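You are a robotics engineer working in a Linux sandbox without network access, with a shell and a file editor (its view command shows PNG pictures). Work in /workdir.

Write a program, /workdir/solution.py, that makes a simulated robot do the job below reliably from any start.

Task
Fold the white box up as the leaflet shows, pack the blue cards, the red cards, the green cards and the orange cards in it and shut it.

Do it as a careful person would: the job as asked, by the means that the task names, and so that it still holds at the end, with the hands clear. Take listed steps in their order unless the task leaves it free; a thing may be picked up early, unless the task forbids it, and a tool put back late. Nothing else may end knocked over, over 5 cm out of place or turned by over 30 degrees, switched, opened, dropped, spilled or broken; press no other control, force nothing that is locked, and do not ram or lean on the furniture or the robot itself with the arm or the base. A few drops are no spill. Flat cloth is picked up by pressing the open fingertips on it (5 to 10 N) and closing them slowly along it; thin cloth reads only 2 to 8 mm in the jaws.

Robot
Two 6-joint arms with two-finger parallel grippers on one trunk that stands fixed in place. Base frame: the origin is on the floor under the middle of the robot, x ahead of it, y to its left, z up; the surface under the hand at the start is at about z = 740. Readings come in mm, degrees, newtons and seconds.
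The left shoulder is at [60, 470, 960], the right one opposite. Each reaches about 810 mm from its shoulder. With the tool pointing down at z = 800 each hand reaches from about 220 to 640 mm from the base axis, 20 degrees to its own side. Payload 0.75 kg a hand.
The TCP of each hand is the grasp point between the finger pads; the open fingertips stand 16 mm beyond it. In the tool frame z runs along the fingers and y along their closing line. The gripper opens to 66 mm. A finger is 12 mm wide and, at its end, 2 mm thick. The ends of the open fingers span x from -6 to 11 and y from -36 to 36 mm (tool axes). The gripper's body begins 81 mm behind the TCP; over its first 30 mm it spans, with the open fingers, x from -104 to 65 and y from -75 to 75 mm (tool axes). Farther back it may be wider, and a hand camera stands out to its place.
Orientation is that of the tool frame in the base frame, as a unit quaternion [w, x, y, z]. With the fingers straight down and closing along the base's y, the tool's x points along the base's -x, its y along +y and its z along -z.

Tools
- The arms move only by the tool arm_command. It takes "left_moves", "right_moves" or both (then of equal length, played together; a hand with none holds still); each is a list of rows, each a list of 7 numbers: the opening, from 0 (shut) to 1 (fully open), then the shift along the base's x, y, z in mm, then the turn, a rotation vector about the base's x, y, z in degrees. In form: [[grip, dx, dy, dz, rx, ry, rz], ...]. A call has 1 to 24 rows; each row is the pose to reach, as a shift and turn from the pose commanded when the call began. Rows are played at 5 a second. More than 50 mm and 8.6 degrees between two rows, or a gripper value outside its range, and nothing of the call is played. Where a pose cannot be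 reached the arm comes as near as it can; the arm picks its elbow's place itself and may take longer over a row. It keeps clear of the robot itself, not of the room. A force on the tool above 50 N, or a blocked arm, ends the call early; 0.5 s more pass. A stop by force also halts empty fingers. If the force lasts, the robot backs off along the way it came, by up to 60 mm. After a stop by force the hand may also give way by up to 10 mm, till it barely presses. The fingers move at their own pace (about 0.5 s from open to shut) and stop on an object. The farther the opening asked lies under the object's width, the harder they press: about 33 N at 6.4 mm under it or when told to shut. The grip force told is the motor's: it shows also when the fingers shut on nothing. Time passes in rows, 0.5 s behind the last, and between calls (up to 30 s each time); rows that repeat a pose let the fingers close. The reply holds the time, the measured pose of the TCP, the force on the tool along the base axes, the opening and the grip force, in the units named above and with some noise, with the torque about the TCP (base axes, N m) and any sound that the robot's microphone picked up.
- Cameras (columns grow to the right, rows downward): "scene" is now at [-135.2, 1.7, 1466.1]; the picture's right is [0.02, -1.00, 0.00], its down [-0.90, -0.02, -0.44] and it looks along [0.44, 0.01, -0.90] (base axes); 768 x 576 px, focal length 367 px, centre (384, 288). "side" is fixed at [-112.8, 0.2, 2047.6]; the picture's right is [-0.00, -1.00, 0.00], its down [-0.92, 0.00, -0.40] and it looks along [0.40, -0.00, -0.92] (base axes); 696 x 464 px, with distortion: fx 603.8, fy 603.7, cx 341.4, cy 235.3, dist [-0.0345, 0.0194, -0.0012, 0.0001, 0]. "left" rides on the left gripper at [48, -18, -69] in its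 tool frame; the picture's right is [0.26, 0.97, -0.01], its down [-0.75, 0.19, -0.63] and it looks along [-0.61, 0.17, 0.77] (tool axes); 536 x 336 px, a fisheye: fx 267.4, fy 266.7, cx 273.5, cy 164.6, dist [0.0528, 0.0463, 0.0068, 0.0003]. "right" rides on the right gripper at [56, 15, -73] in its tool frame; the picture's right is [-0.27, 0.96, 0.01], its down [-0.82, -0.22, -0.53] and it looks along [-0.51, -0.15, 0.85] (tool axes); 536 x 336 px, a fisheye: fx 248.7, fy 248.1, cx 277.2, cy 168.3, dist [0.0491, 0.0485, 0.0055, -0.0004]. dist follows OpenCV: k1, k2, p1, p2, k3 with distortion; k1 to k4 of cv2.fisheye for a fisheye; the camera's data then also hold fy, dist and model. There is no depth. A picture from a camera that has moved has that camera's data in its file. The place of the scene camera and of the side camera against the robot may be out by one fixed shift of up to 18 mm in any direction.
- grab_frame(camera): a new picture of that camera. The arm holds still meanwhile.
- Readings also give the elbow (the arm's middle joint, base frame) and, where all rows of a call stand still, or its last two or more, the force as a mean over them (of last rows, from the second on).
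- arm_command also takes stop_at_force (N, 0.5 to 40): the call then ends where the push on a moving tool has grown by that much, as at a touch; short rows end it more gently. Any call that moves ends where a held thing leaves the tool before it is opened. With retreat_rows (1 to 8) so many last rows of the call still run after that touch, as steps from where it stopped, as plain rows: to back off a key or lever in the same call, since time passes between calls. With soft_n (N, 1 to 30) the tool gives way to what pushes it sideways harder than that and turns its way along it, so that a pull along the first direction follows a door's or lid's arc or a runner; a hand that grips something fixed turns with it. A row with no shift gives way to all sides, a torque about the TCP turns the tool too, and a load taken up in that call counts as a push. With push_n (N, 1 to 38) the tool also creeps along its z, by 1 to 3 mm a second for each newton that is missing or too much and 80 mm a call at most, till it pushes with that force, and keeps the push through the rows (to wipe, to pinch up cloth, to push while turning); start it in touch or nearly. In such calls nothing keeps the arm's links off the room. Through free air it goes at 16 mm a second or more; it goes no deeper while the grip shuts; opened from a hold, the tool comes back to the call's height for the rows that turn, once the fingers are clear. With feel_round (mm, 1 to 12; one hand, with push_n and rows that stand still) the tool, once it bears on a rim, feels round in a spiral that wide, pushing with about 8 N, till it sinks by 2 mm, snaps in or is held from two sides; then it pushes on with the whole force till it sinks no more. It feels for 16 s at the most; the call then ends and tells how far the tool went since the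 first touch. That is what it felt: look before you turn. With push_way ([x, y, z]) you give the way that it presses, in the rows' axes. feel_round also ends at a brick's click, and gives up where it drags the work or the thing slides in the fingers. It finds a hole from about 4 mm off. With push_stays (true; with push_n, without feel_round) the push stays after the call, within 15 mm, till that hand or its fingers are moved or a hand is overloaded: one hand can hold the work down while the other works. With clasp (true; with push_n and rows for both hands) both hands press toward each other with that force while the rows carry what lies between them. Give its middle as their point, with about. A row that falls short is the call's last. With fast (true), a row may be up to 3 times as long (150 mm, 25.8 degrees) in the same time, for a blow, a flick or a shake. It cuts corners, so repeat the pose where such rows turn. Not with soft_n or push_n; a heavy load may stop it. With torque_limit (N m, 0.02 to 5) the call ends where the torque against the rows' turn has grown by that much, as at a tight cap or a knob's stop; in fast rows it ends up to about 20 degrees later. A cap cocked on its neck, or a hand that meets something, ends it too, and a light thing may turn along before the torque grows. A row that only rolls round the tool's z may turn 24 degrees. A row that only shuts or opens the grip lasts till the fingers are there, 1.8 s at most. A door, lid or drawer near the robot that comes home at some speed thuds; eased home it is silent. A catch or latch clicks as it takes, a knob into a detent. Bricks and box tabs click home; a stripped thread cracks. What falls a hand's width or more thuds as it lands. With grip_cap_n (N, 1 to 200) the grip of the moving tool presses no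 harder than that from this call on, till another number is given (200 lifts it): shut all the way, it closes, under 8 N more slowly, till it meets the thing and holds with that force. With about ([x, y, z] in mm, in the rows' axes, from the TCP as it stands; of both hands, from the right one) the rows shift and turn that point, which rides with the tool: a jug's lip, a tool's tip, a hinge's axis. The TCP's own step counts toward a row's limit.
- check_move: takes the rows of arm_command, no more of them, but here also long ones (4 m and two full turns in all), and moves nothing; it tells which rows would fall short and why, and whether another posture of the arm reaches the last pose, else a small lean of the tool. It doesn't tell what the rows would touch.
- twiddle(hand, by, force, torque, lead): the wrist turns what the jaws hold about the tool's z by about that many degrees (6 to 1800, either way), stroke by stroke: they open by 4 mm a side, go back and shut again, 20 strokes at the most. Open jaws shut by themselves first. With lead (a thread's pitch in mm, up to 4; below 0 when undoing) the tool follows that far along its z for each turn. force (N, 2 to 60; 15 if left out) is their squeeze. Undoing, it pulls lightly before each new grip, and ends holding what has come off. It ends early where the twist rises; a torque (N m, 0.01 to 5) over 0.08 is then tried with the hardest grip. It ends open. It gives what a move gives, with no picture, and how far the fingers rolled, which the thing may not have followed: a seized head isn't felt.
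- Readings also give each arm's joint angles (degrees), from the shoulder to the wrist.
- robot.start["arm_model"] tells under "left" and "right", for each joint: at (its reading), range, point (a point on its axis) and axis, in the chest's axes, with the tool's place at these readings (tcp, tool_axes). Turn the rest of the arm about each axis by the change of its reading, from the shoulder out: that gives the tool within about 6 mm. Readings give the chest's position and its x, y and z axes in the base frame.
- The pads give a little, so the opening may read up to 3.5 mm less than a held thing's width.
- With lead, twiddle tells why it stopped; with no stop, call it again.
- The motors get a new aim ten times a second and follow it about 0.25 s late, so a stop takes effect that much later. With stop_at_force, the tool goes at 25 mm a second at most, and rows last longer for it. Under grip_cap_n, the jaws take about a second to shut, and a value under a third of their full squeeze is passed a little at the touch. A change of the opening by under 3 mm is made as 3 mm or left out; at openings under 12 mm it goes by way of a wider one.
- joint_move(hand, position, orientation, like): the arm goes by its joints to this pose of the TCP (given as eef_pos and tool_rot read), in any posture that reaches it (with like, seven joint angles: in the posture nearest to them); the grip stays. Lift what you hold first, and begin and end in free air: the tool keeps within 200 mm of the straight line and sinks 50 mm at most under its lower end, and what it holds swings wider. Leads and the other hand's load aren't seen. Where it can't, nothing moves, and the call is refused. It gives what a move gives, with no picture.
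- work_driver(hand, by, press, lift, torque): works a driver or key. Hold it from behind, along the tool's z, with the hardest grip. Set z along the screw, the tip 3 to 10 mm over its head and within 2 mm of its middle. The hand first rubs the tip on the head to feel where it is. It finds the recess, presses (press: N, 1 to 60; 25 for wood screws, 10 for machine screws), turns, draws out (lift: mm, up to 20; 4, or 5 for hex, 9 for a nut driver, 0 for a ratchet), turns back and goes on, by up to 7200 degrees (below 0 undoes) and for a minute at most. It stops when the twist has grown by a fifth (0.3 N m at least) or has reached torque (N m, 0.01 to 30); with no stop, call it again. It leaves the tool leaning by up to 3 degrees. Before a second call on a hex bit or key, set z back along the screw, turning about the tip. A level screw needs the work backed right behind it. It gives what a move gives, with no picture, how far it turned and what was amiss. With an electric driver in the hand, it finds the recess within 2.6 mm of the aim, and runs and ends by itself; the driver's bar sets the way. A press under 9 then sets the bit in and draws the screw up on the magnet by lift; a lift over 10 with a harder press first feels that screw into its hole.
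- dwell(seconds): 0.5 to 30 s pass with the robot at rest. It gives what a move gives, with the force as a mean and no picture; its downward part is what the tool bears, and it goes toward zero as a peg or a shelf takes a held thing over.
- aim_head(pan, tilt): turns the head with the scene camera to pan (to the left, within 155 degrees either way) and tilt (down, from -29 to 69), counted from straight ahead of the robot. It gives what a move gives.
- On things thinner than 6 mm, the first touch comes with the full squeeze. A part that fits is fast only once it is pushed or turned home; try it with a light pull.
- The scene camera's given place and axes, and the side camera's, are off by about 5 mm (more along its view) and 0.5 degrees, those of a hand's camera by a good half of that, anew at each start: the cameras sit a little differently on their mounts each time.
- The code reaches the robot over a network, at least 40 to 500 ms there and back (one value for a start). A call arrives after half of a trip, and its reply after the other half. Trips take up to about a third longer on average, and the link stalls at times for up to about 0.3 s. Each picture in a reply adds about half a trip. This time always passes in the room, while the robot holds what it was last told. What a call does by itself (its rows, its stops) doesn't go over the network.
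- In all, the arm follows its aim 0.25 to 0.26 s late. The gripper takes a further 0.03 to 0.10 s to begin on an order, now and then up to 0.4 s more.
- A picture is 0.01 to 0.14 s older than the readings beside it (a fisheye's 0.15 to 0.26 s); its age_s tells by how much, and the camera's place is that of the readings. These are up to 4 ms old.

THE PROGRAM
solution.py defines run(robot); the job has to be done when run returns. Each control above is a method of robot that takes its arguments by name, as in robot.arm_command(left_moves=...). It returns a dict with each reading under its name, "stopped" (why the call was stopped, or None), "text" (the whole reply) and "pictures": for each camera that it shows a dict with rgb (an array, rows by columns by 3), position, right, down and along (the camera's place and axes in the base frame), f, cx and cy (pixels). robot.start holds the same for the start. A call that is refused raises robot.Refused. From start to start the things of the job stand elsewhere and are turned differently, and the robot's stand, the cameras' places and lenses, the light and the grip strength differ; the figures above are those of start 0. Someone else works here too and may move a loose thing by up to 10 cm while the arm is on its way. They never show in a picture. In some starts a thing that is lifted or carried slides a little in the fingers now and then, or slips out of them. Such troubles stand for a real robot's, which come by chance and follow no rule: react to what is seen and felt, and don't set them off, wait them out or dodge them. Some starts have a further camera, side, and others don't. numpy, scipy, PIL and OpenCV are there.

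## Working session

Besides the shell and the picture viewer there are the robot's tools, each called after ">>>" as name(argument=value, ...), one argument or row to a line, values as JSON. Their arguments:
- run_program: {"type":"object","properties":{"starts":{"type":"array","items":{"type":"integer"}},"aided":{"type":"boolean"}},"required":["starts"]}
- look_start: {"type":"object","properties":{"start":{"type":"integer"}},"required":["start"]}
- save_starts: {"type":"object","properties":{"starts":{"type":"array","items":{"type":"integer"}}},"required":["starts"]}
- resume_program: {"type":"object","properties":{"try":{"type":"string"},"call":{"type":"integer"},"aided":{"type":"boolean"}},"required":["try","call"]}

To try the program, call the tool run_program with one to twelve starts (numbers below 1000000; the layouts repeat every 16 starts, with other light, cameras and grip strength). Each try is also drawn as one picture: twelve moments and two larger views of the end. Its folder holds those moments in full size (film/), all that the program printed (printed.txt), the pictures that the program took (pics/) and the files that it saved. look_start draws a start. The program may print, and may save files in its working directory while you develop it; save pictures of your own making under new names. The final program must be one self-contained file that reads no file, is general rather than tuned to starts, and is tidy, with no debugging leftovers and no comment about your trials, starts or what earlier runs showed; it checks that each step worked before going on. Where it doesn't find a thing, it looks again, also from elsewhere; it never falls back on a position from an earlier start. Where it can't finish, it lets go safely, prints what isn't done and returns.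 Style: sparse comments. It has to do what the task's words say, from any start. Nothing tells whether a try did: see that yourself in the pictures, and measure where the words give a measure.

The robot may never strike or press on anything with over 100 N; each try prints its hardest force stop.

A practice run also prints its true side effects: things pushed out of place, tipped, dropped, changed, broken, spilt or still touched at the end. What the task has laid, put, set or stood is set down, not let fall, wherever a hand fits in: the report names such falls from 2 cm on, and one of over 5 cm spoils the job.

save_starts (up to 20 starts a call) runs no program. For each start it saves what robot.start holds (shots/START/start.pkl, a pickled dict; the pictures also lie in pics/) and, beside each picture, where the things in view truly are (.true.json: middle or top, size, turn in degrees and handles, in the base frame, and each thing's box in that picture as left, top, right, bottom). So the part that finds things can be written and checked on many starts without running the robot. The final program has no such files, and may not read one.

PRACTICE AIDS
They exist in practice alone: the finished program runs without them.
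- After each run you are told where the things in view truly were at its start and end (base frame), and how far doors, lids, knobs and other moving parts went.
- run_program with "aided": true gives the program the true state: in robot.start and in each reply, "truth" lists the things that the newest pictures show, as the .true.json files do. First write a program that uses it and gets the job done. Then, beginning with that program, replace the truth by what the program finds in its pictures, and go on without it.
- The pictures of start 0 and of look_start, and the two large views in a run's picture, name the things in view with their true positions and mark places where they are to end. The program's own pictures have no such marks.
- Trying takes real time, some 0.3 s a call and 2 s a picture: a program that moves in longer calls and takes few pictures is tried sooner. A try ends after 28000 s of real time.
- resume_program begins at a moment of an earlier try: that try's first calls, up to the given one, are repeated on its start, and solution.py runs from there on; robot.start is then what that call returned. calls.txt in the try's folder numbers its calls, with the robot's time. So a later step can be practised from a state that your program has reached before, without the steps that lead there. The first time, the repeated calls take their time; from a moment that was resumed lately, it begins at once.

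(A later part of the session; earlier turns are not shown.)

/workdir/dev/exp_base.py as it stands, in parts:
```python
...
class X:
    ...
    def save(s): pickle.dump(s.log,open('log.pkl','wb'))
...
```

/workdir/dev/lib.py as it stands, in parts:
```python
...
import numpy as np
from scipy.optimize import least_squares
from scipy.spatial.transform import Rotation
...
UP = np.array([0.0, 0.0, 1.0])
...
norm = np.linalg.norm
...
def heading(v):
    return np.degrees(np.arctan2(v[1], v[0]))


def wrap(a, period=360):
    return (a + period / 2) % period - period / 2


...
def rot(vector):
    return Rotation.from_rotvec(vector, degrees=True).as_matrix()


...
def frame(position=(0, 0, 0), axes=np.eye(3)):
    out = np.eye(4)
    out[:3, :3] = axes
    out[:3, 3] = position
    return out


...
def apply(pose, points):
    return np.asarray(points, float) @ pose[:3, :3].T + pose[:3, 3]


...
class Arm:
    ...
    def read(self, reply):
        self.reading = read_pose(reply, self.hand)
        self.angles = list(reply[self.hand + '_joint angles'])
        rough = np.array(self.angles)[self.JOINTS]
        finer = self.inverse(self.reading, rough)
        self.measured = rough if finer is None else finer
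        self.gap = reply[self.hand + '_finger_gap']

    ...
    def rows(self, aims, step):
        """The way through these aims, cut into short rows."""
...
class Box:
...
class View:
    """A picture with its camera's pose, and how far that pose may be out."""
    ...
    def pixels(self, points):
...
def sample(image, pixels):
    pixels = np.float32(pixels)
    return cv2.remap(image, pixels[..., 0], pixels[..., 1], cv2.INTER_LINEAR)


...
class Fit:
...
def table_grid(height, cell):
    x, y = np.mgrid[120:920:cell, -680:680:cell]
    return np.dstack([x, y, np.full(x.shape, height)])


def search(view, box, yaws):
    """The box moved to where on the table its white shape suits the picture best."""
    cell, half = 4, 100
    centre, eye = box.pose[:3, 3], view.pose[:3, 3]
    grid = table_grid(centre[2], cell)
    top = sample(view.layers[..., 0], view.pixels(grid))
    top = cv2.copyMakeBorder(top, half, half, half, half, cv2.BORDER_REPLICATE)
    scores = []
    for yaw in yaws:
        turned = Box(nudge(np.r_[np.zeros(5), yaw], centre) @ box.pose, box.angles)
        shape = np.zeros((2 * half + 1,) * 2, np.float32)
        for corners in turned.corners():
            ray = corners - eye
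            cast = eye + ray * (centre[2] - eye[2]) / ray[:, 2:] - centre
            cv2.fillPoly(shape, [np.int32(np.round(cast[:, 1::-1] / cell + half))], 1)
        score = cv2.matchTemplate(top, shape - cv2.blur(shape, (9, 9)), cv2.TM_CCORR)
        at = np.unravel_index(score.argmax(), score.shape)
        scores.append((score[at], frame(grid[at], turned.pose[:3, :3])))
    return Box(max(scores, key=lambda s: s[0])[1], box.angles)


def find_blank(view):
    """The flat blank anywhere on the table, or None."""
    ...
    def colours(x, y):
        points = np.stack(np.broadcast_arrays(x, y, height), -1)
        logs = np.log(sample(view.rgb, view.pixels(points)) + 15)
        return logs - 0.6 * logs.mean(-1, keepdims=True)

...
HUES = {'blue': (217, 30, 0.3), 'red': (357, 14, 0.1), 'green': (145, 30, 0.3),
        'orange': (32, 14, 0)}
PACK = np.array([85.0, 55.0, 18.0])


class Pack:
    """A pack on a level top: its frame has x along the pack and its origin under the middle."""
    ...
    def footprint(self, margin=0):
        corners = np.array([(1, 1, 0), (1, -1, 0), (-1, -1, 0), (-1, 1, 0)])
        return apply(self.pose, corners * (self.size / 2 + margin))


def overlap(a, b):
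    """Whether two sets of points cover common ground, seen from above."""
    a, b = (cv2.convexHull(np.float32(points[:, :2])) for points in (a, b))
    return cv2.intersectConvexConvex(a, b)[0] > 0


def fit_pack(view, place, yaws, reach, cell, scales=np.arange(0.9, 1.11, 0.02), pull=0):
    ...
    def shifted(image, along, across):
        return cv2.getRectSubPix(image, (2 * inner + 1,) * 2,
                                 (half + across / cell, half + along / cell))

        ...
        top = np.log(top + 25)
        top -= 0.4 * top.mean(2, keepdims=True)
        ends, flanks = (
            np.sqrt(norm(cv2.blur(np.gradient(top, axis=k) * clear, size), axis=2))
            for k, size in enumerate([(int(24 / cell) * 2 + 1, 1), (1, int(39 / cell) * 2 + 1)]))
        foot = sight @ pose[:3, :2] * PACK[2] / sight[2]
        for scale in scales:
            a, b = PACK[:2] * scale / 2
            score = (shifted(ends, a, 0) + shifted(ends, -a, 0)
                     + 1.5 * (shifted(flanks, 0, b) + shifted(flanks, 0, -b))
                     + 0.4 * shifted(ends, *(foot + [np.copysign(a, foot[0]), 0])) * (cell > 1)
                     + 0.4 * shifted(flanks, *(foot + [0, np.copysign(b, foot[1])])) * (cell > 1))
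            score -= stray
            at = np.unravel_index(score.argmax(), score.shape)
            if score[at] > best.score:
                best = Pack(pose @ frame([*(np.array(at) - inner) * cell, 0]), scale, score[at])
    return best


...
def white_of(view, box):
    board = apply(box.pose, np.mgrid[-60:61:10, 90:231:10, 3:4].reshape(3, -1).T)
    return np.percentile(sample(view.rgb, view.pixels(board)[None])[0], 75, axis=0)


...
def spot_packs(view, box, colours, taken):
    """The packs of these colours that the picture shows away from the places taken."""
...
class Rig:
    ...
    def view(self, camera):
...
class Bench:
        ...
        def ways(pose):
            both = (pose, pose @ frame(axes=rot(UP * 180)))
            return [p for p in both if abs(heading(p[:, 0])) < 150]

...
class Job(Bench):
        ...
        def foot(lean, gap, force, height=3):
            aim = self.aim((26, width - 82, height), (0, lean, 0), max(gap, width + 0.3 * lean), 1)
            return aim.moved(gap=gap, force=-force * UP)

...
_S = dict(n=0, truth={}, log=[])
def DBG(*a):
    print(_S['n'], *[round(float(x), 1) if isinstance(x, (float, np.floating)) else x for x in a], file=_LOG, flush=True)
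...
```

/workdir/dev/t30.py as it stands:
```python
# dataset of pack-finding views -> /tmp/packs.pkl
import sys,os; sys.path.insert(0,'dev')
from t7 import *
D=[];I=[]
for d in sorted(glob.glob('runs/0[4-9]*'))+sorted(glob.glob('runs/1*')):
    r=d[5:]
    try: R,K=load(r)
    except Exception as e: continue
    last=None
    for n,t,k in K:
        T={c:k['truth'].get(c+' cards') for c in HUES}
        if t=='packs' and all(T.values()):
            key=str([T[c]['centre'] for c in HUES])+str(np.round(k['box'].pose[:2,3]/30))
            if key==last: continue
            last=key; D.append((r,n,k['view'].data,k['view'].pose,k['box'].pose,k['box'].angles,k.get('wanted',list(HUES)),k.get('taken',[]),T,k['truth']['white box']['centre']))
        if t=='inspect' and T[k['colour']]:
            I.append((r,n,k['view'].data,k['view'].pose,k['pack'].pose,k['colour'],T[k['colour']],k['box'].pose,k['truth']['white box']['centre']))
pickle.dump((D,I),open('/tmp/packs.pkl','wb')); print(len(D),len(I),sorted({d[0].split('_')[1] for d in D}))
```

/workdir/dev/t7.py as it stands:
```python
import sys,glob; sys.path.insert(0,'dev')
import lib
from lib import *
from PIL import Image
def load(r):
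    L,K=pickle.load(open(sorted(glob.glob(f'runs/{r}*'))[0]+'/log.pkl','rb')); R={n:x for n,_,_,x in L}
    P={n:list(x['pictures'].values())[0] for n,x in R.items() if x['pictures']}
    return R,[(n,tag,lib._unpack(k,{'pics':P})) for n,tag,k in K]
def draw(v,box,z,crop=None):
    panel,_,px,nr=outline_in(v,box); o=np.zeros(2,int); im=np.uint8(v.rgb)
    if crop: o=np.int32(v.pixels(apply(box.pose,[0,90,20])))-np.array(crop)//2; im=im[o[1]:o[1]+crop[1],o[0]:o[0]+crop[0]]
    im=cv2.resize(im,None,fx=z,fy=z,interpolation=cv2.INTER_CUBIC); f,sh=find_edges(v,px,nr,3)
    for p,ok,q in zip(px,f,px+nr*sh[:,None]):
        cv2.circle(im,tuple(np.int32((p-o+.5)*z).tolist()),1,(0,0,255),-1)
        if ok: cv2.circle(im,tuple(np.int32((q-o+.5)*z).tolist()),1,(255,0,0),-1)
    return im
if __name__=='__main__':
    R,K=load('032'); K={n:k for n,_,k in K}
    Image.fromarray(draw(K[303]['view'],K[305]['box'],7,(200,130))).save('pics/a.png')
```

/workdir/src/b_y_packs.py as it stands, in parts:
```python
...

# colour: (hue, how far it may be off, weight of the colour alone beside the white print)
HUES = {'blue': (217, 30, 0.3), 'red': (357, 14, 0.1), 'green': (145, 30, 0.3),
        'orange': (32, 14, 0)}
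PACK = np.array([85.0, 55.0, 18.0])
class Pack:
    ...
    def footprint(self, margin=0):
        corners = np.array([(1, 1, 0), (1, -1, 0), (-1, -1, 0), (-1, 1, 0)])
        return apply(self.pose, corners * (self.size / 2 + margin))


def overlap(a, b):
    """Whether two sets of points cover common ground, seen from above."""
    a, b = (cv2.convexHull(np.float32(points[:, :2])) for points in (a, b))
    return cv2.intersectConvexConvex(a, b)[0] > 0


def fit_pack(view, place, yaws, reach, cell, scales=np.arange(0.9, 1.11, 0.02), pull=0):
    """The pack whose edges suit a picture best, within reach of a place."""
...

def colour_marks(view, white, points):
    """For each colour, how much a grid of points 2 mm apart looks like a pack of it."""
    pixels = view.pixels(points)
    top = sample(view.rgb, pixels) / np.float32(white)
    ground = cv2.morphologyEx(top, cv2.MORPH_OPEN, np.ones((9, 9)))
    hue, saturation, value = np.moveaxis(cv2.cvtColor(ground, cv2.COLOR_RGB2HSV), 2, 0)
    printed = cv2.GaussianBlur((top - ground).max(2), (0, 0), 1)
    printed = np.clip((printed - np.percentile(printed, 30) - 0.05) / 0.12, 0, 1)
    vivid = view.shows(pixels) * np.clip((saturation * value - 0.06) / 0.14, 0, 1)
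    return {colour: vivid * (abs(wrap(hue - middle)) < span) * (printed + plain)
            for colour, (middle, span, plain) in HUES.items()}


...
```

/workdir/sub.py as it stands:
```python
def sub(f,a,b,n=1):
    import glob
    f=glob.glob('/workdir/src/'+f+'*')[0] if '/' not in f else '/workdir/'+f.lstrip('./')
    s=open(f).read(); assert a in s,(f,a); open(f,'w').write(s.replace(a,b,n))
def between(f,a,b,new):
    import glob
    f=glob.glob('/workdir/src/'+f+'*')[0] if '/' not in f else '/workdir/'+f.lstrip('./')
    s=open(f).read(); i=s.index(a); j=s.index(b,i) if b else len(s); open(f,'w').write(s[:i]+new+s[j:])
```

```bash
cd /workdir; cat >> dev/t30.py <<'E'
import json
for s in sorted(map(int,os.listdir('shots'))):
    st=pickle.load(open(f'shots/{s}/start.pkl','rb')); T={t['name']:t for t in json.load(open(f'shots/{s}/pics/000_scene.true.json'))['things']}
    v=View(st['pictures']['scene']); box=find_blank(v)
    if box is None or 'white box' not in T: print(s,'nobox'); continue
    TT={c:T.get(c+' cards') for c in HUES}
    D.append(('shot%d'%s,0,v.data,v.pose,box.pose,box.angles,[c for c in HUES if TT[c]],[],TT,T['white box']['centre']))
pickle.dump((D,I),open('/tmp/packs.pkl','wb')); print(len(D))
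E
./build all >/dev/null; python3 dev/t30.py
cat > dev/t31.py <<'E'
import sys,time; sys.path.insert(0,'dev')
from t7 import *
from multiprocessing import Pool
cv2.setNumThreads(1)
D,I=pickle.load(open('/tmp/packs.pkl','rb'))
def f(d):
    r,n,data,pose,bp,ang,wanted,taken,T,bc=d; v=View(data); v.pose=pose; box=Box(bp,ang); off=bp[:2,3]-bc[:2]; out=[]; lib.DBG=lambda *a:out.append(a); t0=time.process_time()
    P=spot_packs(v,box,wanted,taken); bad=[]; C=[]
    for c in wanted:
        if c not in P: bad.append(c+' none'); continue
        e=norm(P[c].place[:2]-off-T[c]['centre'][:2]); y=wrap(heading(P[c].pose[:,0])-T[c]['yaw']-90*(T[c]['size'][1]>T[c]['size'][0]),180)
        if e>18 or abs(y)>12: bad.append('%s e%d y%d'%(c,e,y))
    for o in out:
        if o[0]=='cand': C.append((r,n,o[1],norm(o[2][:2]-off-T[o[1]]['centre'][:2]),*o[3:]))
    return r,n,bad,C,time.process_time()-t0
O=Pool(2).map(f,D)
for r,n,bad,C,t in O:
    if bad: print(r,n,bad)
print('time',np.mean([o[4] for o in O]))
pickle.dump([c for o in O for c in o[3]],open('/tmp/cands.pkl','wb'))
E
time python3 dev/t31.py
```

```text
107 91 ['start1', 'start10', 'start11', 'start13', 'start14', 'start15', 'start16', 'start2', 'start3', 'start4', 'start5', 'start6', 'start7', 'start8', 'start9']
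148
041_start1 36 ['red e23 y-89']
041_start1 245 ['red e19 y-89']
042_start13 36 ['red none', 'orange e708 y-27']
048_start13 36 ['red none', 'orange e709 y-21']
048_start13 172 ['red none', 'orange e708 y-27']
053_start15 36 ['orange e362 y-87']
053_start15 42 ['orange e361 y-87']
shot1 0 ['red e21 y-89']
shot2 0 ['red e63 y47']
shot10 0 ['orange e39 y15']
shot11 0 ['blue e26 y-65']
shot12 0 ['orange e51 y44']
shot13 0 ['red none', 'orange e710 y-21']
shot15 0 ['orange e339 y48']
shot42 0 ['orange e320 y-50']
shot43 0 ['orange none']
shot47 0 ['red e29 y2', 'orange e22 y-3']
shot59 0 ['blue e54 y-75', 'orange e109 y79']
shot61 0 ['red e50 y45']
shot63 0 ['red e23 y2']
shot95 0 ['red e23 y2']
shot111 0 ['red e25 y-3']
shot1004 0 ['orange e63 y54']
time 0.48509228033783797
real	0m40.422s
user	1m18.530s
sys	0m0.408s
```

```bash
cd /workdir && cat > dev/t32.py <<'E'
import sys; sys.path.insert(0,'dev')
from t7 import *
D,I=pickle.load(open('/tmp/packs.pkl','rb')); tiles=[]
for a in sys.argv[1:]:
    rr,c=a.split(':'); d=[d for d in D if d[0]==rr][0]
    r,n,data,pose,bp,ang,wanted,taken,T,bc=d; v=View(data); v.pose=pose; c=[k for k in HUES if k[0]==c][0]
    p=np.int32(v.pixels(np.r_[bp[:2,3]-bc[:2]+T[c]['centre'][:2],bp[2,3]+9])); im=cv2.getRectSubPix(np.uint8(v.rgb),(70,60),tuple(map(float,p)))
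    im=cv2.resize(im,None,fx=3.4,fy=3.4,interpolation=cv2.INTER_CUBIC); cv2.putText(im,a+' %d,%d'%tuple(T[c]['centre'][:2]),(2,12),0,.42,(0,0,255),1); tiles.append(im)
tiles+=[tiles[0]*0]*(-len(tiles)%5)
Image.fromarray(np.vstack([np.hstack(tiles[i:i+5]) for i in range(0,len(tiles),5)])).save('pics/a.png')
E
python3 dev/t32.py 041_start1:r 042_start13:r 042_start13:o 053_start15:o shot2:r shot10:o shot11:b shot12:o shot42:o shot43:o shot47:r shot47:o shot59:b shot59:o shot61:r shot63:r shot1004:o shot3:o shot5:o shot8:o
```

```text
(no output)
```

View /workdir/pics/a.png

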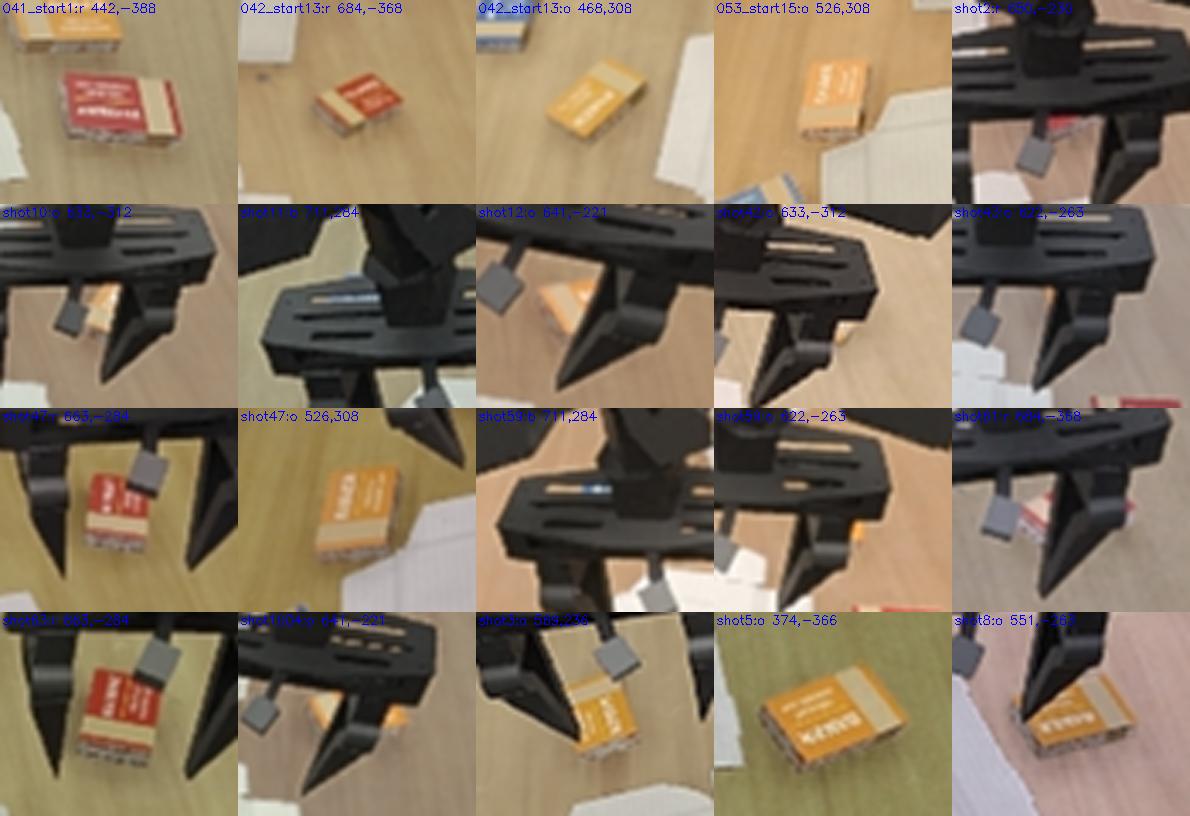

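```bash
cd /workdir && cat > dev/t33.py <<'E'
import sys; sys.path.insert(0,'dev')
from t7 import *
D,I=pickle.load(open('/tmp/packs.pkl','rb')); rows=[]; seen=set()
for r,n,data,pose,bp,ang,wanted,taken,T,bc in D:
    s=r.split('_')[-1]
    if s in seen or r[0]=='s': continue
    seen.add(s); v=View(data); v.pose=pose; row=[]; txt=s
    for c in HUES:
        P=frame(np.r_[bp[:2,3]-bc[:2]+T[c]['centre'][:2],bp[2,3]],rot(UP*T[c]['yaw']))
        g=np.dstack([*np.mgrid[-55:56:.8,-40:41:.8],np.full((139,102),18)]); im=sample(v.rgb,v.pixels(apply(P,g))); row.append(np.uint8(im))
        w=white_of(v,Box(bp,ang)); h=cv2.cvtColor(np.float32(im[25:-25,25:-25]/w),cv2.COLOR_RGB2HSV).reshape(-1,3); m=h[:,1]>np.median(h[:,1])
        txt+=' %s h%d s%d v%d'%(c[0],wrap(np.median(wrap(h[m,0]-HUES[c][0]))+HUES[c][0]-100)+100,100*np.median(h[m,1]),100*np.median(h[m,2]))
    h=cv2.cvtColor(np.float32(im[:5]/w),cv2.COLOR_RGB2HSV).reshape(-1,3); print(txt,'wood',np.median(h,0)*[1,100,100])
    rows.append(np.vstack(row))
Image.fromarray(np.hstack(rows)).save('pics/a.png')
E
python3 dev/t33.py
```

```text
start1 b h214 s21 v87 r h4 s49 v77 g h132 s22 v73 o h33 s52 v95 wood [32.6 26.5 73.1]
start11 b h215 s22 v85 r h6 s59 v75 g h141 s17 v78 o h34 s59 v93 wood [40.  27.5 79.1]
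start16 b h215 s45 v75 r h1 s24 v89 g h146 s36 v66 o h26 s31 v97 wood [44.6 23.6 74.1]
start4 b h211 s46 v68 r h5 s40 v77 g h138 s26 v65 o h35 s62 v90 wood [33.2 28.2 65.1]
start13 b h218 s35 v82 r h18 s66 v76 g h131 s32 v59 o h38 s51 v98 wood [39.1 27.1 85.1]
start2 b h212 s46 v67 r h0 s52 v78 g h99 s24 v75 o h25 s34 v101 wood [25.7 24.4 79.3]
start3 b h215 s58 v69 r h9 s67 v76 g h147 s40 v62 o h38 s67 v96 wood [37.7 29.3 79.8]
start5 b h217 s31 v87 r h7 s67 v81 g h133 s24 v81 o h34 s70 v94 wood [49.8 40.9 68.7]
start6 b h214 s41 v75 r h7 s50 v78 g h140 s27 v72 o h33 s44 v100 wood [30.2 27.3 70.5]
start7 b h217 s20 v84 r h10 s48 v76 g h142 s18 v75 o h35 s53 v89 wood [32.3 20.8 89.9]
start10 b h214 s40 v67 r h2 s48 v78 g h131 s31 v58 o h30 s45 v97 wood [21.4 27.8 65.9]
start14 b h214 s50 v66 r h2 s45 v76 g h138 s43 v48 o h33 s62 v87 wood [35.6 44.2 79.3]
start15 b h216 s28 v88 r h8 s67 v87 g h136 s42 v64 o h31 s43 v108 wood [31.7 36.7 86.8]
start8 b h217 s26 v81 r h3 s31 v83 g h147 s45 v53 o h34 s63 v91 wood [23.  24.8 92.3]
start9 b h216 s48 v69 r h16 s28 v83 g h140 s25 v70 o h34 s71 v86 wood [29.5 23.9 75.5]
```

View /workdir/pics/a.png

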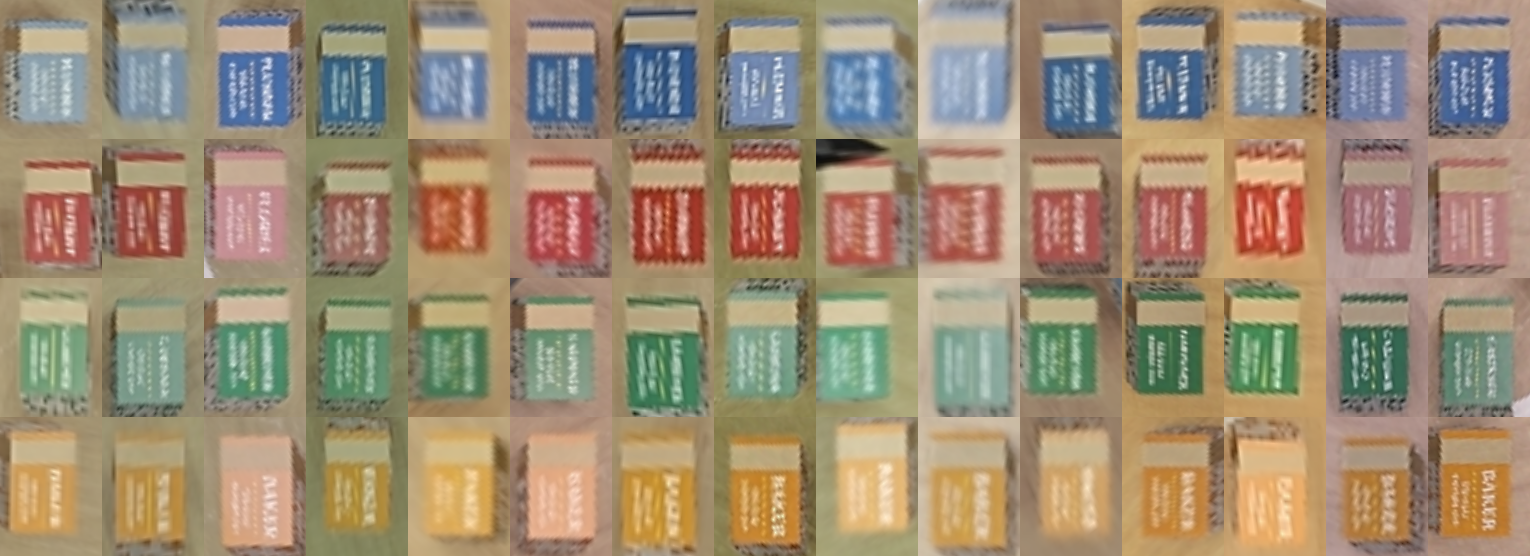

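```bash
cd /workdir && cp src/b_y_packs.py old/b_y_packs_057.py && cat sub.py && python3 - <<'E'
from sub import *
s=open('src/b_y_packs.py').read()
s=s[:s.index('def colour_marks')]+'''def tints(view, box, points):
    """Colours as complex numbers whose angle is the hue; the white board has none."""
    board = apply(box.pose, np.mgrid[-60:61:10, 90:231:10, 3:4].reshape(3, -1).T)
    white = np.percentile(sample(view.rgb, view.pixels(board)[None])[0], 75, axis=0)
    return sample(view.rgb, view.pixels(points)) / white @ np.exp(2j * np.pi * np.arange(3) / 3)


def middle_tint(tint):
    return np.median(tint.real) + 1j * np.median(tint.imag)


def hue_error(tint, colour):
    return abs(wrap(np.angle(tint, deg=True) - HUES[colour]))


def shows_colour(view, box, pack, colour):
    """Whether the picture has that colour where this pack's top should be."""
    tint = middle_tint(tints(view, box, pack.face()))
    DBG('colour', int(np.angle(tint, deg=True)), int(100 * abs(tint)))
    return abs(tint) > 0.035 and hue_error(tint, colour) < 55


def stands_out(view, box, pack):
    """A pack's tint, and by how much it is more vivid than what lies round it."""
    face = tints(view, box, pack.face())
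    around = [middle_tint(tints(view, box, pack.face(*strip))) for s in (1, -1)
              for strip in ((s * np.array([1.2, 1.3, 1.4]), None), (None, s * np.array([1.3, 1.45, 1.6])))]
    unlike = abs(face - middle_tint(np.array(around)))
    tint = middle_tint(face[unlike > np.median(unlike)])
    return tint, np.sort(((tint - np.array(around)) * abs(tint) / tint).real)


def vivid_places(view, box, taken):
    """Places where a patch of a pack's size has more of a pack's colour than the table."""
    grid = table_grid(box.pose[2, 3] + PACK[2], 4)
    x, y = grid[..., 0], abs(grid[..., 1])
    tint = tints(view, box, grid)
    wood = middle_tint(tint[(abs(x - 460) < 130) & (y < 450) & (abs(tint) > 0.08)])
    free = (abs(x - 510) < 320) & (y < 620)
    for place in taken:
        free &= norm((grid - place)[..., :2], axis=2) > 50
    marks = []
    for hue in HUES.values():
        way = np.exp(-1j * np.radians(hue))
        vivid = np.float32(np.maximum((tint * way).real, max(0, (wood * way).real)))
        marks.append(cv2.GaussianBlur(
            cv2.morphologyEx(cv2.blur(vivid, (3, 3)), cv2.MORPH_TOPHAT, np.ones((17, 17))) * free, (0, 0), 4))
    score, places = np.max(marks, 0), []
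    while len(places) < 12 and score.max() > 0.02:
        places.append(grid[np.unravel_index(score.argmax(), score.shape)] - UP * PACK[2])
        _S['peak'] = _S.get('peak', []) + [score.max()]
        score[norm(grid - places[-1], axis=2) < 58] = 0
    return places


def spot_packs(view, box, colours, taken):
    """The packs of these colours that the picture shows away from the places taken."""
    packs, merits = [], []
    _S['peak'] = []
    for place in vivid_places(view, box, taken):
        pack = fit_pack(view, place, range(0, 180, 5), 24, 2, (0.93, 1, 1.07))
        tint, contrast = stands_out(view, box, pack)
        for c in colours: DBG('cand', c, pack.place, len(packs), _S['peak'][len(packs)], pack.score, tint, contrast, pack.place)
        packs.append(pack)
        merits.append([pack.score * min(0.12, contrast[1]) * (1 - hue_error(tint, c) / 45) for c in colours])
    merits = np.reshape(merits, (-1, len(colours))).clip(0)
    return {colours[j]: packs[k] for k, j in zip(*linear_sum_assignment(-merits)) if merits[k, j] > 0.02}
'''
s=s.replace('''# colour: (hue, how far it may be off, weight of the colour alone beside the white print)
HUES = {'blue': (217, 30, 0.3), 'red': (357, 14, 0.1), 'green': (145, 30, 0.3),
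        'orange': (32, 14, 0)}''',"HUES = {'blue': 215, 'red': 5, 'green': 138, 'orange': 33}")
s=s.replace('''        return apply(self.pose, corners * (self.size / 2 + margin))
''','''        return apply(self.pose, corners * (self.size / 2 + margin))

    def face(self, along=None, across=None):
        """A grid of points level with the top; it reaches from -1 to 1 both ways."""
        spans = [np.linspace(-0.85, 0.85, 19) if span is None else span for span in (along, across)]
        x, y = np.meshgrid(*spans)
        return apply(self.pose, np.dstack([x / 2, y / 2, 1 + 0 * x]) * self.size)
''')
open('src/b_y_packs.py','w').write(s)
sub('a_','import least_squares','import least_squares, linear_sum_assignment')
E
cat > dev/t34.py <<'E'
import pickle,numpy as np,collections,sys
np.set_printoptions(precision=2,suppress=True,linewidth=200)
C=pickle.load(open('/tmp/cands.pkl','rb')); G=collections.defaultdict(list)
for c in C: G[c[0],c[1],c[4]].append(c)
T=[];F=[]
for g in G.values():
    c=min(g,key=lambda c:c[3]); (T if c[3]<25 else F).append(c)
T=[c for c in T if c[0][0]!='s']
pr=lambda c:print(c[0],c[1],c[2][0],'e%d k%d pk%.2f sc%.2f h%d m%.2f'%(c[3],c[4],c[5],c[6],np.angle(c[7],deg=True),abs(c[7])),c[8],np.int32(c[9][:2]),*np.round(c[10:],2))
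print(len(T),len(F),'max rank',max(c[4] for c in T))
for nm,f in (('peak',lambda c:c[5]),('score',lambda c:c[6]),('c0',lambda c:c[8][0]),('c1',lambda c:c[8][1]),('x',lambda c:c[-1] if len(c)>10 else 0)):
    print(nm,'true',np.percentile([f(c) for c in T],[0,1,5,50]),'false',np.percentile([f(c) for c in F if c[3]>70],[50,95,99,100]))
f=lambda c:c[6]*min(.12,c[8][1])*(c[-1] if len(c)>10 else 1)
def uniq(L):
    S=set()
    for c in L:
        k=(c[0].split('_')[-1],*np.int32(c[9][:2]//60))
        if k not in S: S.add(k); yield c
print('weak true'); [pr(c) for c in list(uniq(sorted(T,key=f)))[:6]]
print('strong false'); [pr(c) for c in list(uniq(sorted(F,key=f)[::-1]))[:12]]
E
./build all >/dev/null; python3 dev/t31.py | grep -v -E 'shot(2|10|11|12|42|43|59|61|1004) '; python3 dev/t34.py
```

```text
def sub(f,a,b,n=1):
    import glob
    f=glob.glob('/workdir/src/'+f+'*')[0] if '/' not in f else '/workdir/'+f.lstrip('./')
    s=open(f).read(); assert a in s,(f,a); open(f,'w').write(s.replace(a,b,n))
def between(f,a,b,new):
    import glob
    f=glob.glob('/workdir/src/'+f+'*')[0] if '/' not in f else '/workdir/'+f.lstrip('./')
    s=open(f).read(); i=s.index(a); j=s.index(b,i) if b else len(s); open(f,'w').write(s[:i]+new+s[j:])
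041_start1 36 ['red e23 y-89']
041_start1 245 ['blue e701 y-86', 'red e23 y-89']
042_start1 206 ['blue e52 y-1']
042_start1 243 ['blue e52 y-1']
042_start1 280 ['blue e53 y-1']
045_start1 208 ['blue e52 y-1']
046_start1 182 ['blue e52 y-1']
046_start1 252 ['blue e50 y-1']
048_start6 36 ['blue e253 y50']
053_start14 36 ['blue e947 y-90']
053_start14 65 ['blue e974 y-5']
053_start14 79 ['blue e702 y-90']
053_start14 162 ['blue e973 y-5']
053_start14 312 ['blue e974 y-5']
053_start14 535 ['blue e975 y-5']
053_start14 551 ['blue e973 y-5']
053_start14 571 ['green e255 y86']
053_start14 585 ['green e257 y86']
053_start15 36 ['blue e677 y-31']
053_start15 42 ['blue e682 y-30']
053_start6 36 ['blue e253 y50']
057_start6 307 ['blue e201 y-24']
shot0 0 ['red e577 y51']
shot1 0 ['red e21 y-89', 'green e21 y7']
shot15 0 ['blue e679 y-26']
shot41 0 ['red e707 y66']
shot45 0 ['blue e805 y-60', 'red e689 y25']
shot46 0 ['red e672 y11']
shot47 0 ['blue e692 y64', 'red e27 y2', 'orange e22 y-3']
shot50 0 ['orange e966 y-65']
shot60 0 ['blue e624 y34', 'orange e228 y74']
shot63 0 ['red e23 y2']
shot111 0 ['blue e772 y-31', 'red e25 y-3']
time 0.7406791962567569
604 618 max rank 11
peak true [0.02 0.02 0.02 0.12] false [0.02 0.03 0.04 0.04]
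score true [0.93 0.96 1.04 1.49] false [0.79 1.35 1.4  1.74]
c0 true [-0.07 -0.06 -0.04  0.18] false [0.   0.02 0.03 0.21]
c1 true [0.05 0.08 0.11 0.26] false [0.01 0.08 0.22 0.24]
x true [0. 0. 0. 0.] false [0. 0. 0. 0.]
weak true
041_start1 245 r e20 k8 pk0.02 sc1.34 h6 m0.31 [-0.03  0.05  0.14  0.16] [ 457 -399]
053_start9 388 r e14 k9 pk0.02 sc1.11 h6 m0.23 [0.   0.07 0.08 0.08] [554 340]
041_start11 95 o e16 k4 pk0.06 sc0.93 h33 m0.43 [-0.02  0.24  0.24  0.25] [ 643 -263]
053_start10 36 r e19 k5 pk0.03 sc0.94 h1 m0.33 [-0.02  0.16  0.16  0.17] [ 409 -354]
045_start1 208 o e13 k4 pk0.04 sc0.95 h30 m0.37 [-0.05  0.19  0.2   0.2 ] [ 556 -368]
048_start2 170 r e18 k4 pk0.05 sc0.96 h0 m0.37 [-0.04  0.21  0.22  0.23] [ 654 -247]
strong false
053_start3 447 o e391 k4 pk0.03 sc1.74 h146 m0.22 [0.21 0.22 0.23 0.28] [468 -52]
053_start3 411 r e33 k7 pk0.03 sc1.71 h7 m0.49 [0.3  0.3  0.3  0.31] [ 526 -276]
shot15 0 r e25 k5 pk0.04 sc1.62 h13 m0.37 [0.09 0.25 0.26 0.31] [ 679 -264]
053_start5 431 r e29 k11 pk0.02 sc1.55 h5 m0.49 [0.29 0.3  0.32 0.33] [ 572 -324]
048_start3 225 r e34 k8 pk0.03 sc1.52 h7 m0.48 [0.28 0.29 0.3  0.3 ] [ 574 -364]
shot0 0 b e33 k8 pk0.02 sc1.52 h-139 m0.23 [-0.06  0.41  0.48  0.49] [ 296 -315]
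shot47 0 r e27 k2 pk0.15 sc1.49 h8 m0.41 [0.13 0.16 0.18 0.2 ] [ 674 -301]
shot16 0 b e33 k10 pk0.02 sc1.47 h-146 m0.28 [0.08 0.45 0.45 0.46] [ 310 -384]
053_start3 411 r e45 k10 pk0.02 sc1.47 h7 m0.47 [-0.01  0.29  0.29  0.3 ] [ 530 -315]
041_start16 204 b e36 k9 pk0.02 sc1.44 h-144 m0.28 [0.04 0.45 0.45 0.45] [ 302 -382]
shot3 0 r e39 k9 pk0.03 sc1.41 h6 m0.47 [0.02 0.28 0.29 0.29] [ 557 -410]
042_start11 56 r e39 k9 pk0.02 sc1.41 h4 m0.35 [0.04 0.19 0.19 0.23] [ 363 -379]
```

```bash
cd /workdir && python3 - <<'E'
from sub import *
between('b_y','    score, places = np.max(marks, 0), []',None,'''    score = np.max(marks, 0)
    peaks = (score == cv2.dilate(score, np.ones((21, 21)))) & (score > 0.012)
    return sorted(zip(score[peaks], grid[peaks] - UP * PACK[2]), key=lambda peak: -peak[0])[:10]


def spot_packs(view, box, colours, taken):
    """The packs of these colours that the picture shows away from the places taken."""
    packs, merits = [], []
    for vivid, place in vivid_places(view, box, taken):
        pack = fit_pack(view, place, range(0, 180, 5), 24, 2, (0.93, 1, 1.07))
        tint, contrast = stands_out(view, box, pack)
        for c in colours: DBG('cand', c, pack.place, len(packs), vivid, pack.score, tint, contrast, pack.place)
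        packs.append(pack)
        merits.append([pack.score ** 2 * min(0.08, contrast[1], vivid) * (1 - hue_error(tint, c) / 50) for c in colours])
    merits = np.reshape(merits, (-1, len(colours))).clip(0)
    return {colours[j]: packs[k] for k, j in zip(*linear_sum_assignment(-merits)) if merits[k, j] > 0.02}
''')
sub('b_y','''                     + 1.5 * (shifted''','''                     + 0.7 * np.maximum(shifted(ends, 0.4 * a, 0), shifted(ends, -0.4 * a, 0)) * (cell > 1)
                     + 1.5 * (shifted''')
sub('./dev/t34.py',"f=lambda c:c[6]*min(.12,c[8][1])","f=lambda c:c[6]**2*min(.08,c[8][1],c[5])")
sub('./dev/t34.py',"pk%.2f","pk%.3f")
E
./build all >/dev/null; python3 dev/t31.py | grep -v -E 'shot(2|10|11|12|42|43|59|61|1004) '; python3 dev/t34.py
```

```text
042_start11 56 ['blue e459 y30']
046_start1 182 ['blue e627 y-6']
046_start1 252 ['blue e628 y-6']
053_start14 65 ['blue e974 y-5']
053_start14 551 ['blue e973 y-5']
053_start8 381 ['blue e453 y-1']
057_start6 307 ['blue e278 y-14']
shot1 0 ['green e22 y2']
shot3 0 ['orange e20 y89']
shot9 0 ['blue e301 y-13']
shot14 0 ['blue e853 y10']
shot34 0 ['blue e403 y54']
shot39 0 ['blue e303 y-55']
shot41 0 ['red none']
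shot45 0 ['red none']
shot47 0 ['orange e22 y-3']
shot50 0 ['blue e428 y59', 'red e40 y-83']
shot60 0 ['blue e624 y34', 'orange e228 y74']
shot111 0 ['red e34 y-88']
time 0.7256483510878377
394 889 max rank 3
peak true [0.05 0.05 0.06 0.17] false [0.02 0.02 0.03 0.04]
score true [1.44 1.46 1.48 1.82] false [0.84 1.22 1.35 1.96]
c0 true [0.07 0.09 0.1  0.24] false [0.   0.02 0.03 0.24]
c1 true [0.08 0.09 0.1  0.26] false [0.01 0.07 0.2  0.27]
x true [0. 0. 0. 0.] false [0. 0. 0. 0.]
weak true
053_start8 36 r e3 k3 pk0.053 sc1.51 h2 m0.26 [0.09 0.1  0.1  0.15] [489 388]
053_start9 36 r e4 k3 pk0.045 sc1.68 h5 m0.22 [0.07 0.08 0.08 0.09] [528 316]
048_start16 36 r e3 k3 pk0.058 sc1.56 h-1 m0.21 [0.1  0.1  0.1  0.11] [368 266]
053_start15 42 o e6 k3 pk0.076 sc1.47 h31 m0.42 [0.12 0.14 0.14 0.2 ] [532 304]
053_start6 195 o e7 k2 pk0.170 sc1.44 h34 m0.43 [0.23 0.24 0.24 0.28] [530 352]
041_start1 245 g e3 k3 pk0.111 sc1.44 h137 m0.14 [0.16 0.16 0.18 0.18] [606 330]
strong false
shot111 0 r e34 k2 pk0.077 sc1.35 h6 m0.39 [0.11 0.21 0.35 0.39] [ 688 -261]
shot10 0 o e41 k3 pk0.057 sc1.38 h29 m0.23 [0.05 0.06 0.2  0.21] [ 618 -278]
shot12 0 o e42 k3 pk0.061 sc1.28 h31 m0.30 [0.09 0.1  0.28 0.31] [ 627 -172]
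053_start3 447 o e391 k1 pk0.026 sc1.96 h146 m0.22 [0.21 0.22 0.23 0.28] [468 -52]
shot1004 0 o e62 k4 pk0.064 sc1.04 h22 m0.17 [0.03 0.14 0.16 0.17] [ 612 -155]
shot50 0 r e40 k2 pk0.067 sc0.99 h15 m0.27 [0.07 0.1  0.24 0.28] [ 654 -200]
shot15 0 o e285 k5 pk0.030 sc1.29 h46 m0.36 [0.01 0.05 0.05 0.21] [672 554]
shot14 0 o e244 k4 pk0.022 sc1.48 h38 m0.35 [0.02 0.02 0.32 0.34] [ 586 -176]
shot59 0 b e54 k3 pk0.036 sc1.10 h32 m0.13 [-0.09  0.06  0.12  0.12] [760 310]
053_start14 65 o e243 k7 pk0.019 sc1.47 h38 m0.33 [0.02 0.02 0.3  0.33] [ 590 -166]
shot38 0 b e217 k4 pk0.025 sc1.22 h48 m0.27 [0.01 0.05 0.26 0.27] [ 663 -132]
shot12 0 o e226 k5 pk0.024 sc1.22 h29 m0.23 [0.02 0.14 0.19 0.23] [585   7]
```

```bash
cd /workdir && python3 - <<'E'
from sub import *
between('b_y','def stands_out','def vivid_places','''def stands_out(view, box, pack):
    """A pack's tint, and how much more vivid it is than the table on three sides or more."""
    face = tints(view, box, pack.face())
    strips = [pack.face(**{way: s * np.linspace(1.25, 1.5, 3)})
              for way in ('along', 'across') for s in (1, -1)]
    around = np.array([middle_tint(tints(view, box, strip)) for strip in strips])
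    unlike = abs(face - middle_tint(around))
    tint = middle_tint(face[unlike >= np.median(unlike)])
    return tint, np.sort(((tint - around) * np.exp(-1j * np.angle(tint))).real)[1]


''')
between('b_y','def vivid_places',None,'''def vivid_places(view, box, taken):
    """Where a patch of a pack's size has more of a pack's colour than the table, and how much."""
    grid = table_grid(box.pose[2, 3] + PACK[2], 4)
    x, y = grid[..., 0], abs(grid[..., 1])
    tint = tints(view, box, grid)
    wood = middle_tint(tint[(abs(x - 460) < 130) & (y < 450) & (abs(tint) > 0.06)])
    free = (abs(x - 510) < 320) & (y < 620)
    for place in taken:
        free &= norm((grid - place)[..., :2], axis=2) > 55
    score = 0
    for way in np.exp(-1j * np.radians([*HUES.values()])):
        vivid = cv2.blur((tint * way).real.clip(max(0, (wood * way).real)), (3, 3))
        patches = cv2.morphologyEx(vivid, cv2.MORPH_TOPHAT, np.ones((17, 17)))
        score = np.maximum(score, cv2.GaussianBlur(patches * free, (0, 0), 4))
    peaks = (score == cv2.dilate(score, np.ones((21, 21)))) & (score > 0.02)
    return sorted(zip(score[peaks], grid[peaks] - UP * PACK[2]), key=lambda peak: -peak[0])[:8]


def spot_packs(view, box, colours, taken):
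    """The packs of these colours that the picture shows away from the places taken."""
    packs, merits = [], []
    for vivid, place in vivid_places(view, box, taken):
        packs.append(fit_pack(view, place, range(0, 180, 5), 24, 2, (0.93, 1, 1.07)))
        tint, contrast = stands_out(view, box, packs[-1])
        merits.append([packs[-1].score ** 2 * np.clip(min(vivid, contrast), 0, 0.08)
                       * max(0, 1 - (hue_error(tint, colour) / 42) ** 2) for colour in colours])
        DBG('cand', colours[np.argmax(merits[-1])], packs[-1].place, max(merits[-1])) if _S.get('cands') else 0
    merits = np.reshape(merits, (-1, len(colours)))
    return {colours[j]: packs[k] for k, j in zip(*linear_sum_assignment(-merits))
            if merits[k, j] > 0.055}
''')
between('b_y','    def face(self','def overlap','''    def face(self, along=ALL_OVER, across=ALL_OVER):
        """A grid of points level with the top, which reaches from -1 to 1 both ways."""
        x, y = np.meshgrid(along, across)
        return apply(self.pose, np.dstack([x / 2, y / 2, np.ones_like(x)]) * self.size)


''')
sub('b_y','PACK = np.array([85.0, 55.0, 18.0])\n','PACK = np.array([85.0, 55.0, 18.0])\nALL_OVER = np.linspace(-0.85, 0.85, 19)\n')
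between('b_y','            score = (shifted(ends, a, 0)','            at = np.unravel','''            score = (shifted(ends, a, 0) + shifted(ends, -a, 0)
                     + 1.5 * (shifted(flanks, 0, b) + shifted(flanks, 0, -b)) - stray)
            if cell > 1:
                score += 0.7 * np.maximum(shifted(ends, 0.4 * a, 0), shifted(ends, -0.4 * a, 0))
                score += 0.4 * shifted(ends, *(foot + [np.copysign(a, foot[0]), 0]))
                score += 0.4 * shifted(flanks, *(foot + [0, np.copysign(b, foot[1])]))
''')
sub('./dev/t31.py',"def f(d):","lib._S['cands']=1\ndef f(d):")
sub('./dev/t31.py',"pickle.dump([c for","C=[c for o in O for c in o[3]]; print('true',np.sort([c[4] for c in C if c[3]<20 and c[0][0]!='s'])[:5]*100,'false',sorted([(int(c[4]*100),*c[:3]) for c in C if c[3]>70])[-6:])\npickle.dump([c for")
E
./build all >/dev/null; python3 dev/t31.py | grep -v -E '^shot(2|10|11|12|42|43|59|61|1004) '
cat > dev/t35.py <<'E'
# inspect records: score, contrast, hue error vs truth
import sys,time; sys.path.insert(0,'dev')
from t7 import *
D,I=pickle.load(open('/tmp/packs.pkl','rb')); O=[]
for r,n,data,pose,pp,c,T,bp,bc in I:
    v=View(data); v.pose=pose; pack=Pack(pp,1); yaw=heading(pp[:,0])
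    pack=fit_pack(v,pack.place,yaw+np.arange(-90,90,5),24,2,(.93,1,1.07),.01); sc=pack.score
    pack=fit_pack(v,pack.place,heading(pack.pose[:,0])+np.arange(-4,5),5,1)
    lib.tints=lambda view,box,pts: sample(view.rgb,view.pixels(pts))/np.percentile(view.rgb.max(2),95) @ np.exp(2j*np.pi*np.arange(3)/3)
    tint,con=lib.stands_out(v,None,pack)
    e=norm(pack.place[:2]-bp[:2,3]+bc[:2]-T['centre'][:2]); y=wrap(heading(pack.pose[:,0])-T['yaw']-90*(T['size'][1]>T['size'][0]),180)
    O.append((e>12 or abs(y)>5,round(sc,2),round(con,2),int(hue_error(tint,c)),r,n,c,int(e),int(y)))
for o in O:
    if o[0]: print(*o)
G=[o for o in O if not o[0]]
for k,s in((1,1),(2,1),(3,-1),(7,-1)):
    for o in sorted(G,key=lambda o:s*o[k])[:3]: print(*o)
E
python3 dev/t35.py
```

```text
shot0 0 ['red none']
shot1 0 ['green e22 y2']
shot3 0 ['orange e20 y89']
shot41 0 ['red none']
shot45 0 ['red none']
shot46 0 ['red none']
shot47 0 ['orange e22 y-3']
shot50 0 ['red e40 y-83', 'orange none']
shot60 0 ['orange none']
shot111 0 ['red e34 y-88']
time 0.3471273504864865
true [12.2 12.6 12.6 12.7 12.8] false [(3, 'shot38', 0, 'orange'), (3, 'shot60', 0, 'orange'), (3, 'shot61', 0, 'blue'), (4, 'shot14', 0, 'orange'), (4, 'shot15', 0, 'orange'), (4, 'shot59', 0, 'orange')]
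True 1.73 0.35 2 041_start1 40 blue 29 0
True 1.77 0.35 2 041_start1 44 blue 28 -1
True 1.85 0.34 2 041_start1 48 blue 28 -1
True 0.68 0.01 37 042_start11 52 red 96 11
True 1.15 0.03 15 042_start4 38 orange 76 0
True 1.15 0.04 15 042_start4 40 orange 56 2
True 1.26 0.04 13 042_start4 42 orange 55 1
True 0.8 0.0 36 048_start11 227 red 83 88
True 0.9 -0.01 178 053_start15 38 blue 73 -3
True 1.22 0.0 52 053_start15 60 orange 351 89
True 0.81 -0.0 42 053_start3 405 red 90 -5
False 1.59 0.28 5 053_start3 38 orange 1 0
False 1.65 0.18 2 048_start11 72 red 1 0
False 1.66 -0.05 4 053_start14 81 orange 0 0
False 1.66 -0.05 4 053_start14 81 orange 0 0
False 1.83 -0.05 7 053_start14 574 red 6 -1
False 1.85 -0.05 7 053_start14 588 red 6 -1
False 2.14 0.18 22 053_start10 499 green 3 0
False 1.74 0.32 14 041_start11 54 green 6 1
False 1.72 0.31 13 041_start11 38 green 6 1
False 2.11 0.35 1 053_start6 56 orange 8 2
False 1.72 0.31 13 041_start11 42 green 7 1
False 2.16 0.37 1 048_start6 56 orange 7 1
```

```bash
cd /workdir && cat > /tmp/v.py <<'E'
import sys,time; sys.path.insert(0,'dev')
from t7 import *
D,I=pickle.load(open('/tmp/packs.pkl','rb')); O=[]
for r,n,data,pose,pp,c,T,bp,bc in I:
    if (r,n) not in (('041_start1',38),('041_start1',40),('053_start14',81),('053_start14',574)): continue
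    v=View(data); v.pose=pose; p0=pack=Pack(pp,1); yaw=heading(pp[:,0])
    pack=fit_pack(v,pack.place,yaw+np.arange(-90,90,5),24,2,(.93,1,1.07),.01); sc=pack.score
    pack=fit_pack(v,pack.place,heading(pack.pose[:,0])+np.arange(-4,5),5,1)
    im=np.uint8(v.rgb).copy()
    for p,col in((p0,(255,0,0)),(pack,(0,255,0))): cv2.polylines(im,[np.int32(v.pixels(p.footprint()+UP*18))],True,col,1)
    O.append(im); print(r,n,sc,pack.scale)
Image.fromarray(np.vstack([np.hstack(O[:2]),np.hstack(O[2:])])).save('pics/a.png')
E
python3 /tmp/v.py
```

```text
041_start1 38 2.0076811449837306 0.9600000000000001
041_start1 40 1.728131577372551 0.9600000000000001
053_start14 81 1.656948318542007 0.9600000000000001
053_start14 574 1.8279619598767893 0.9800000000000001
```

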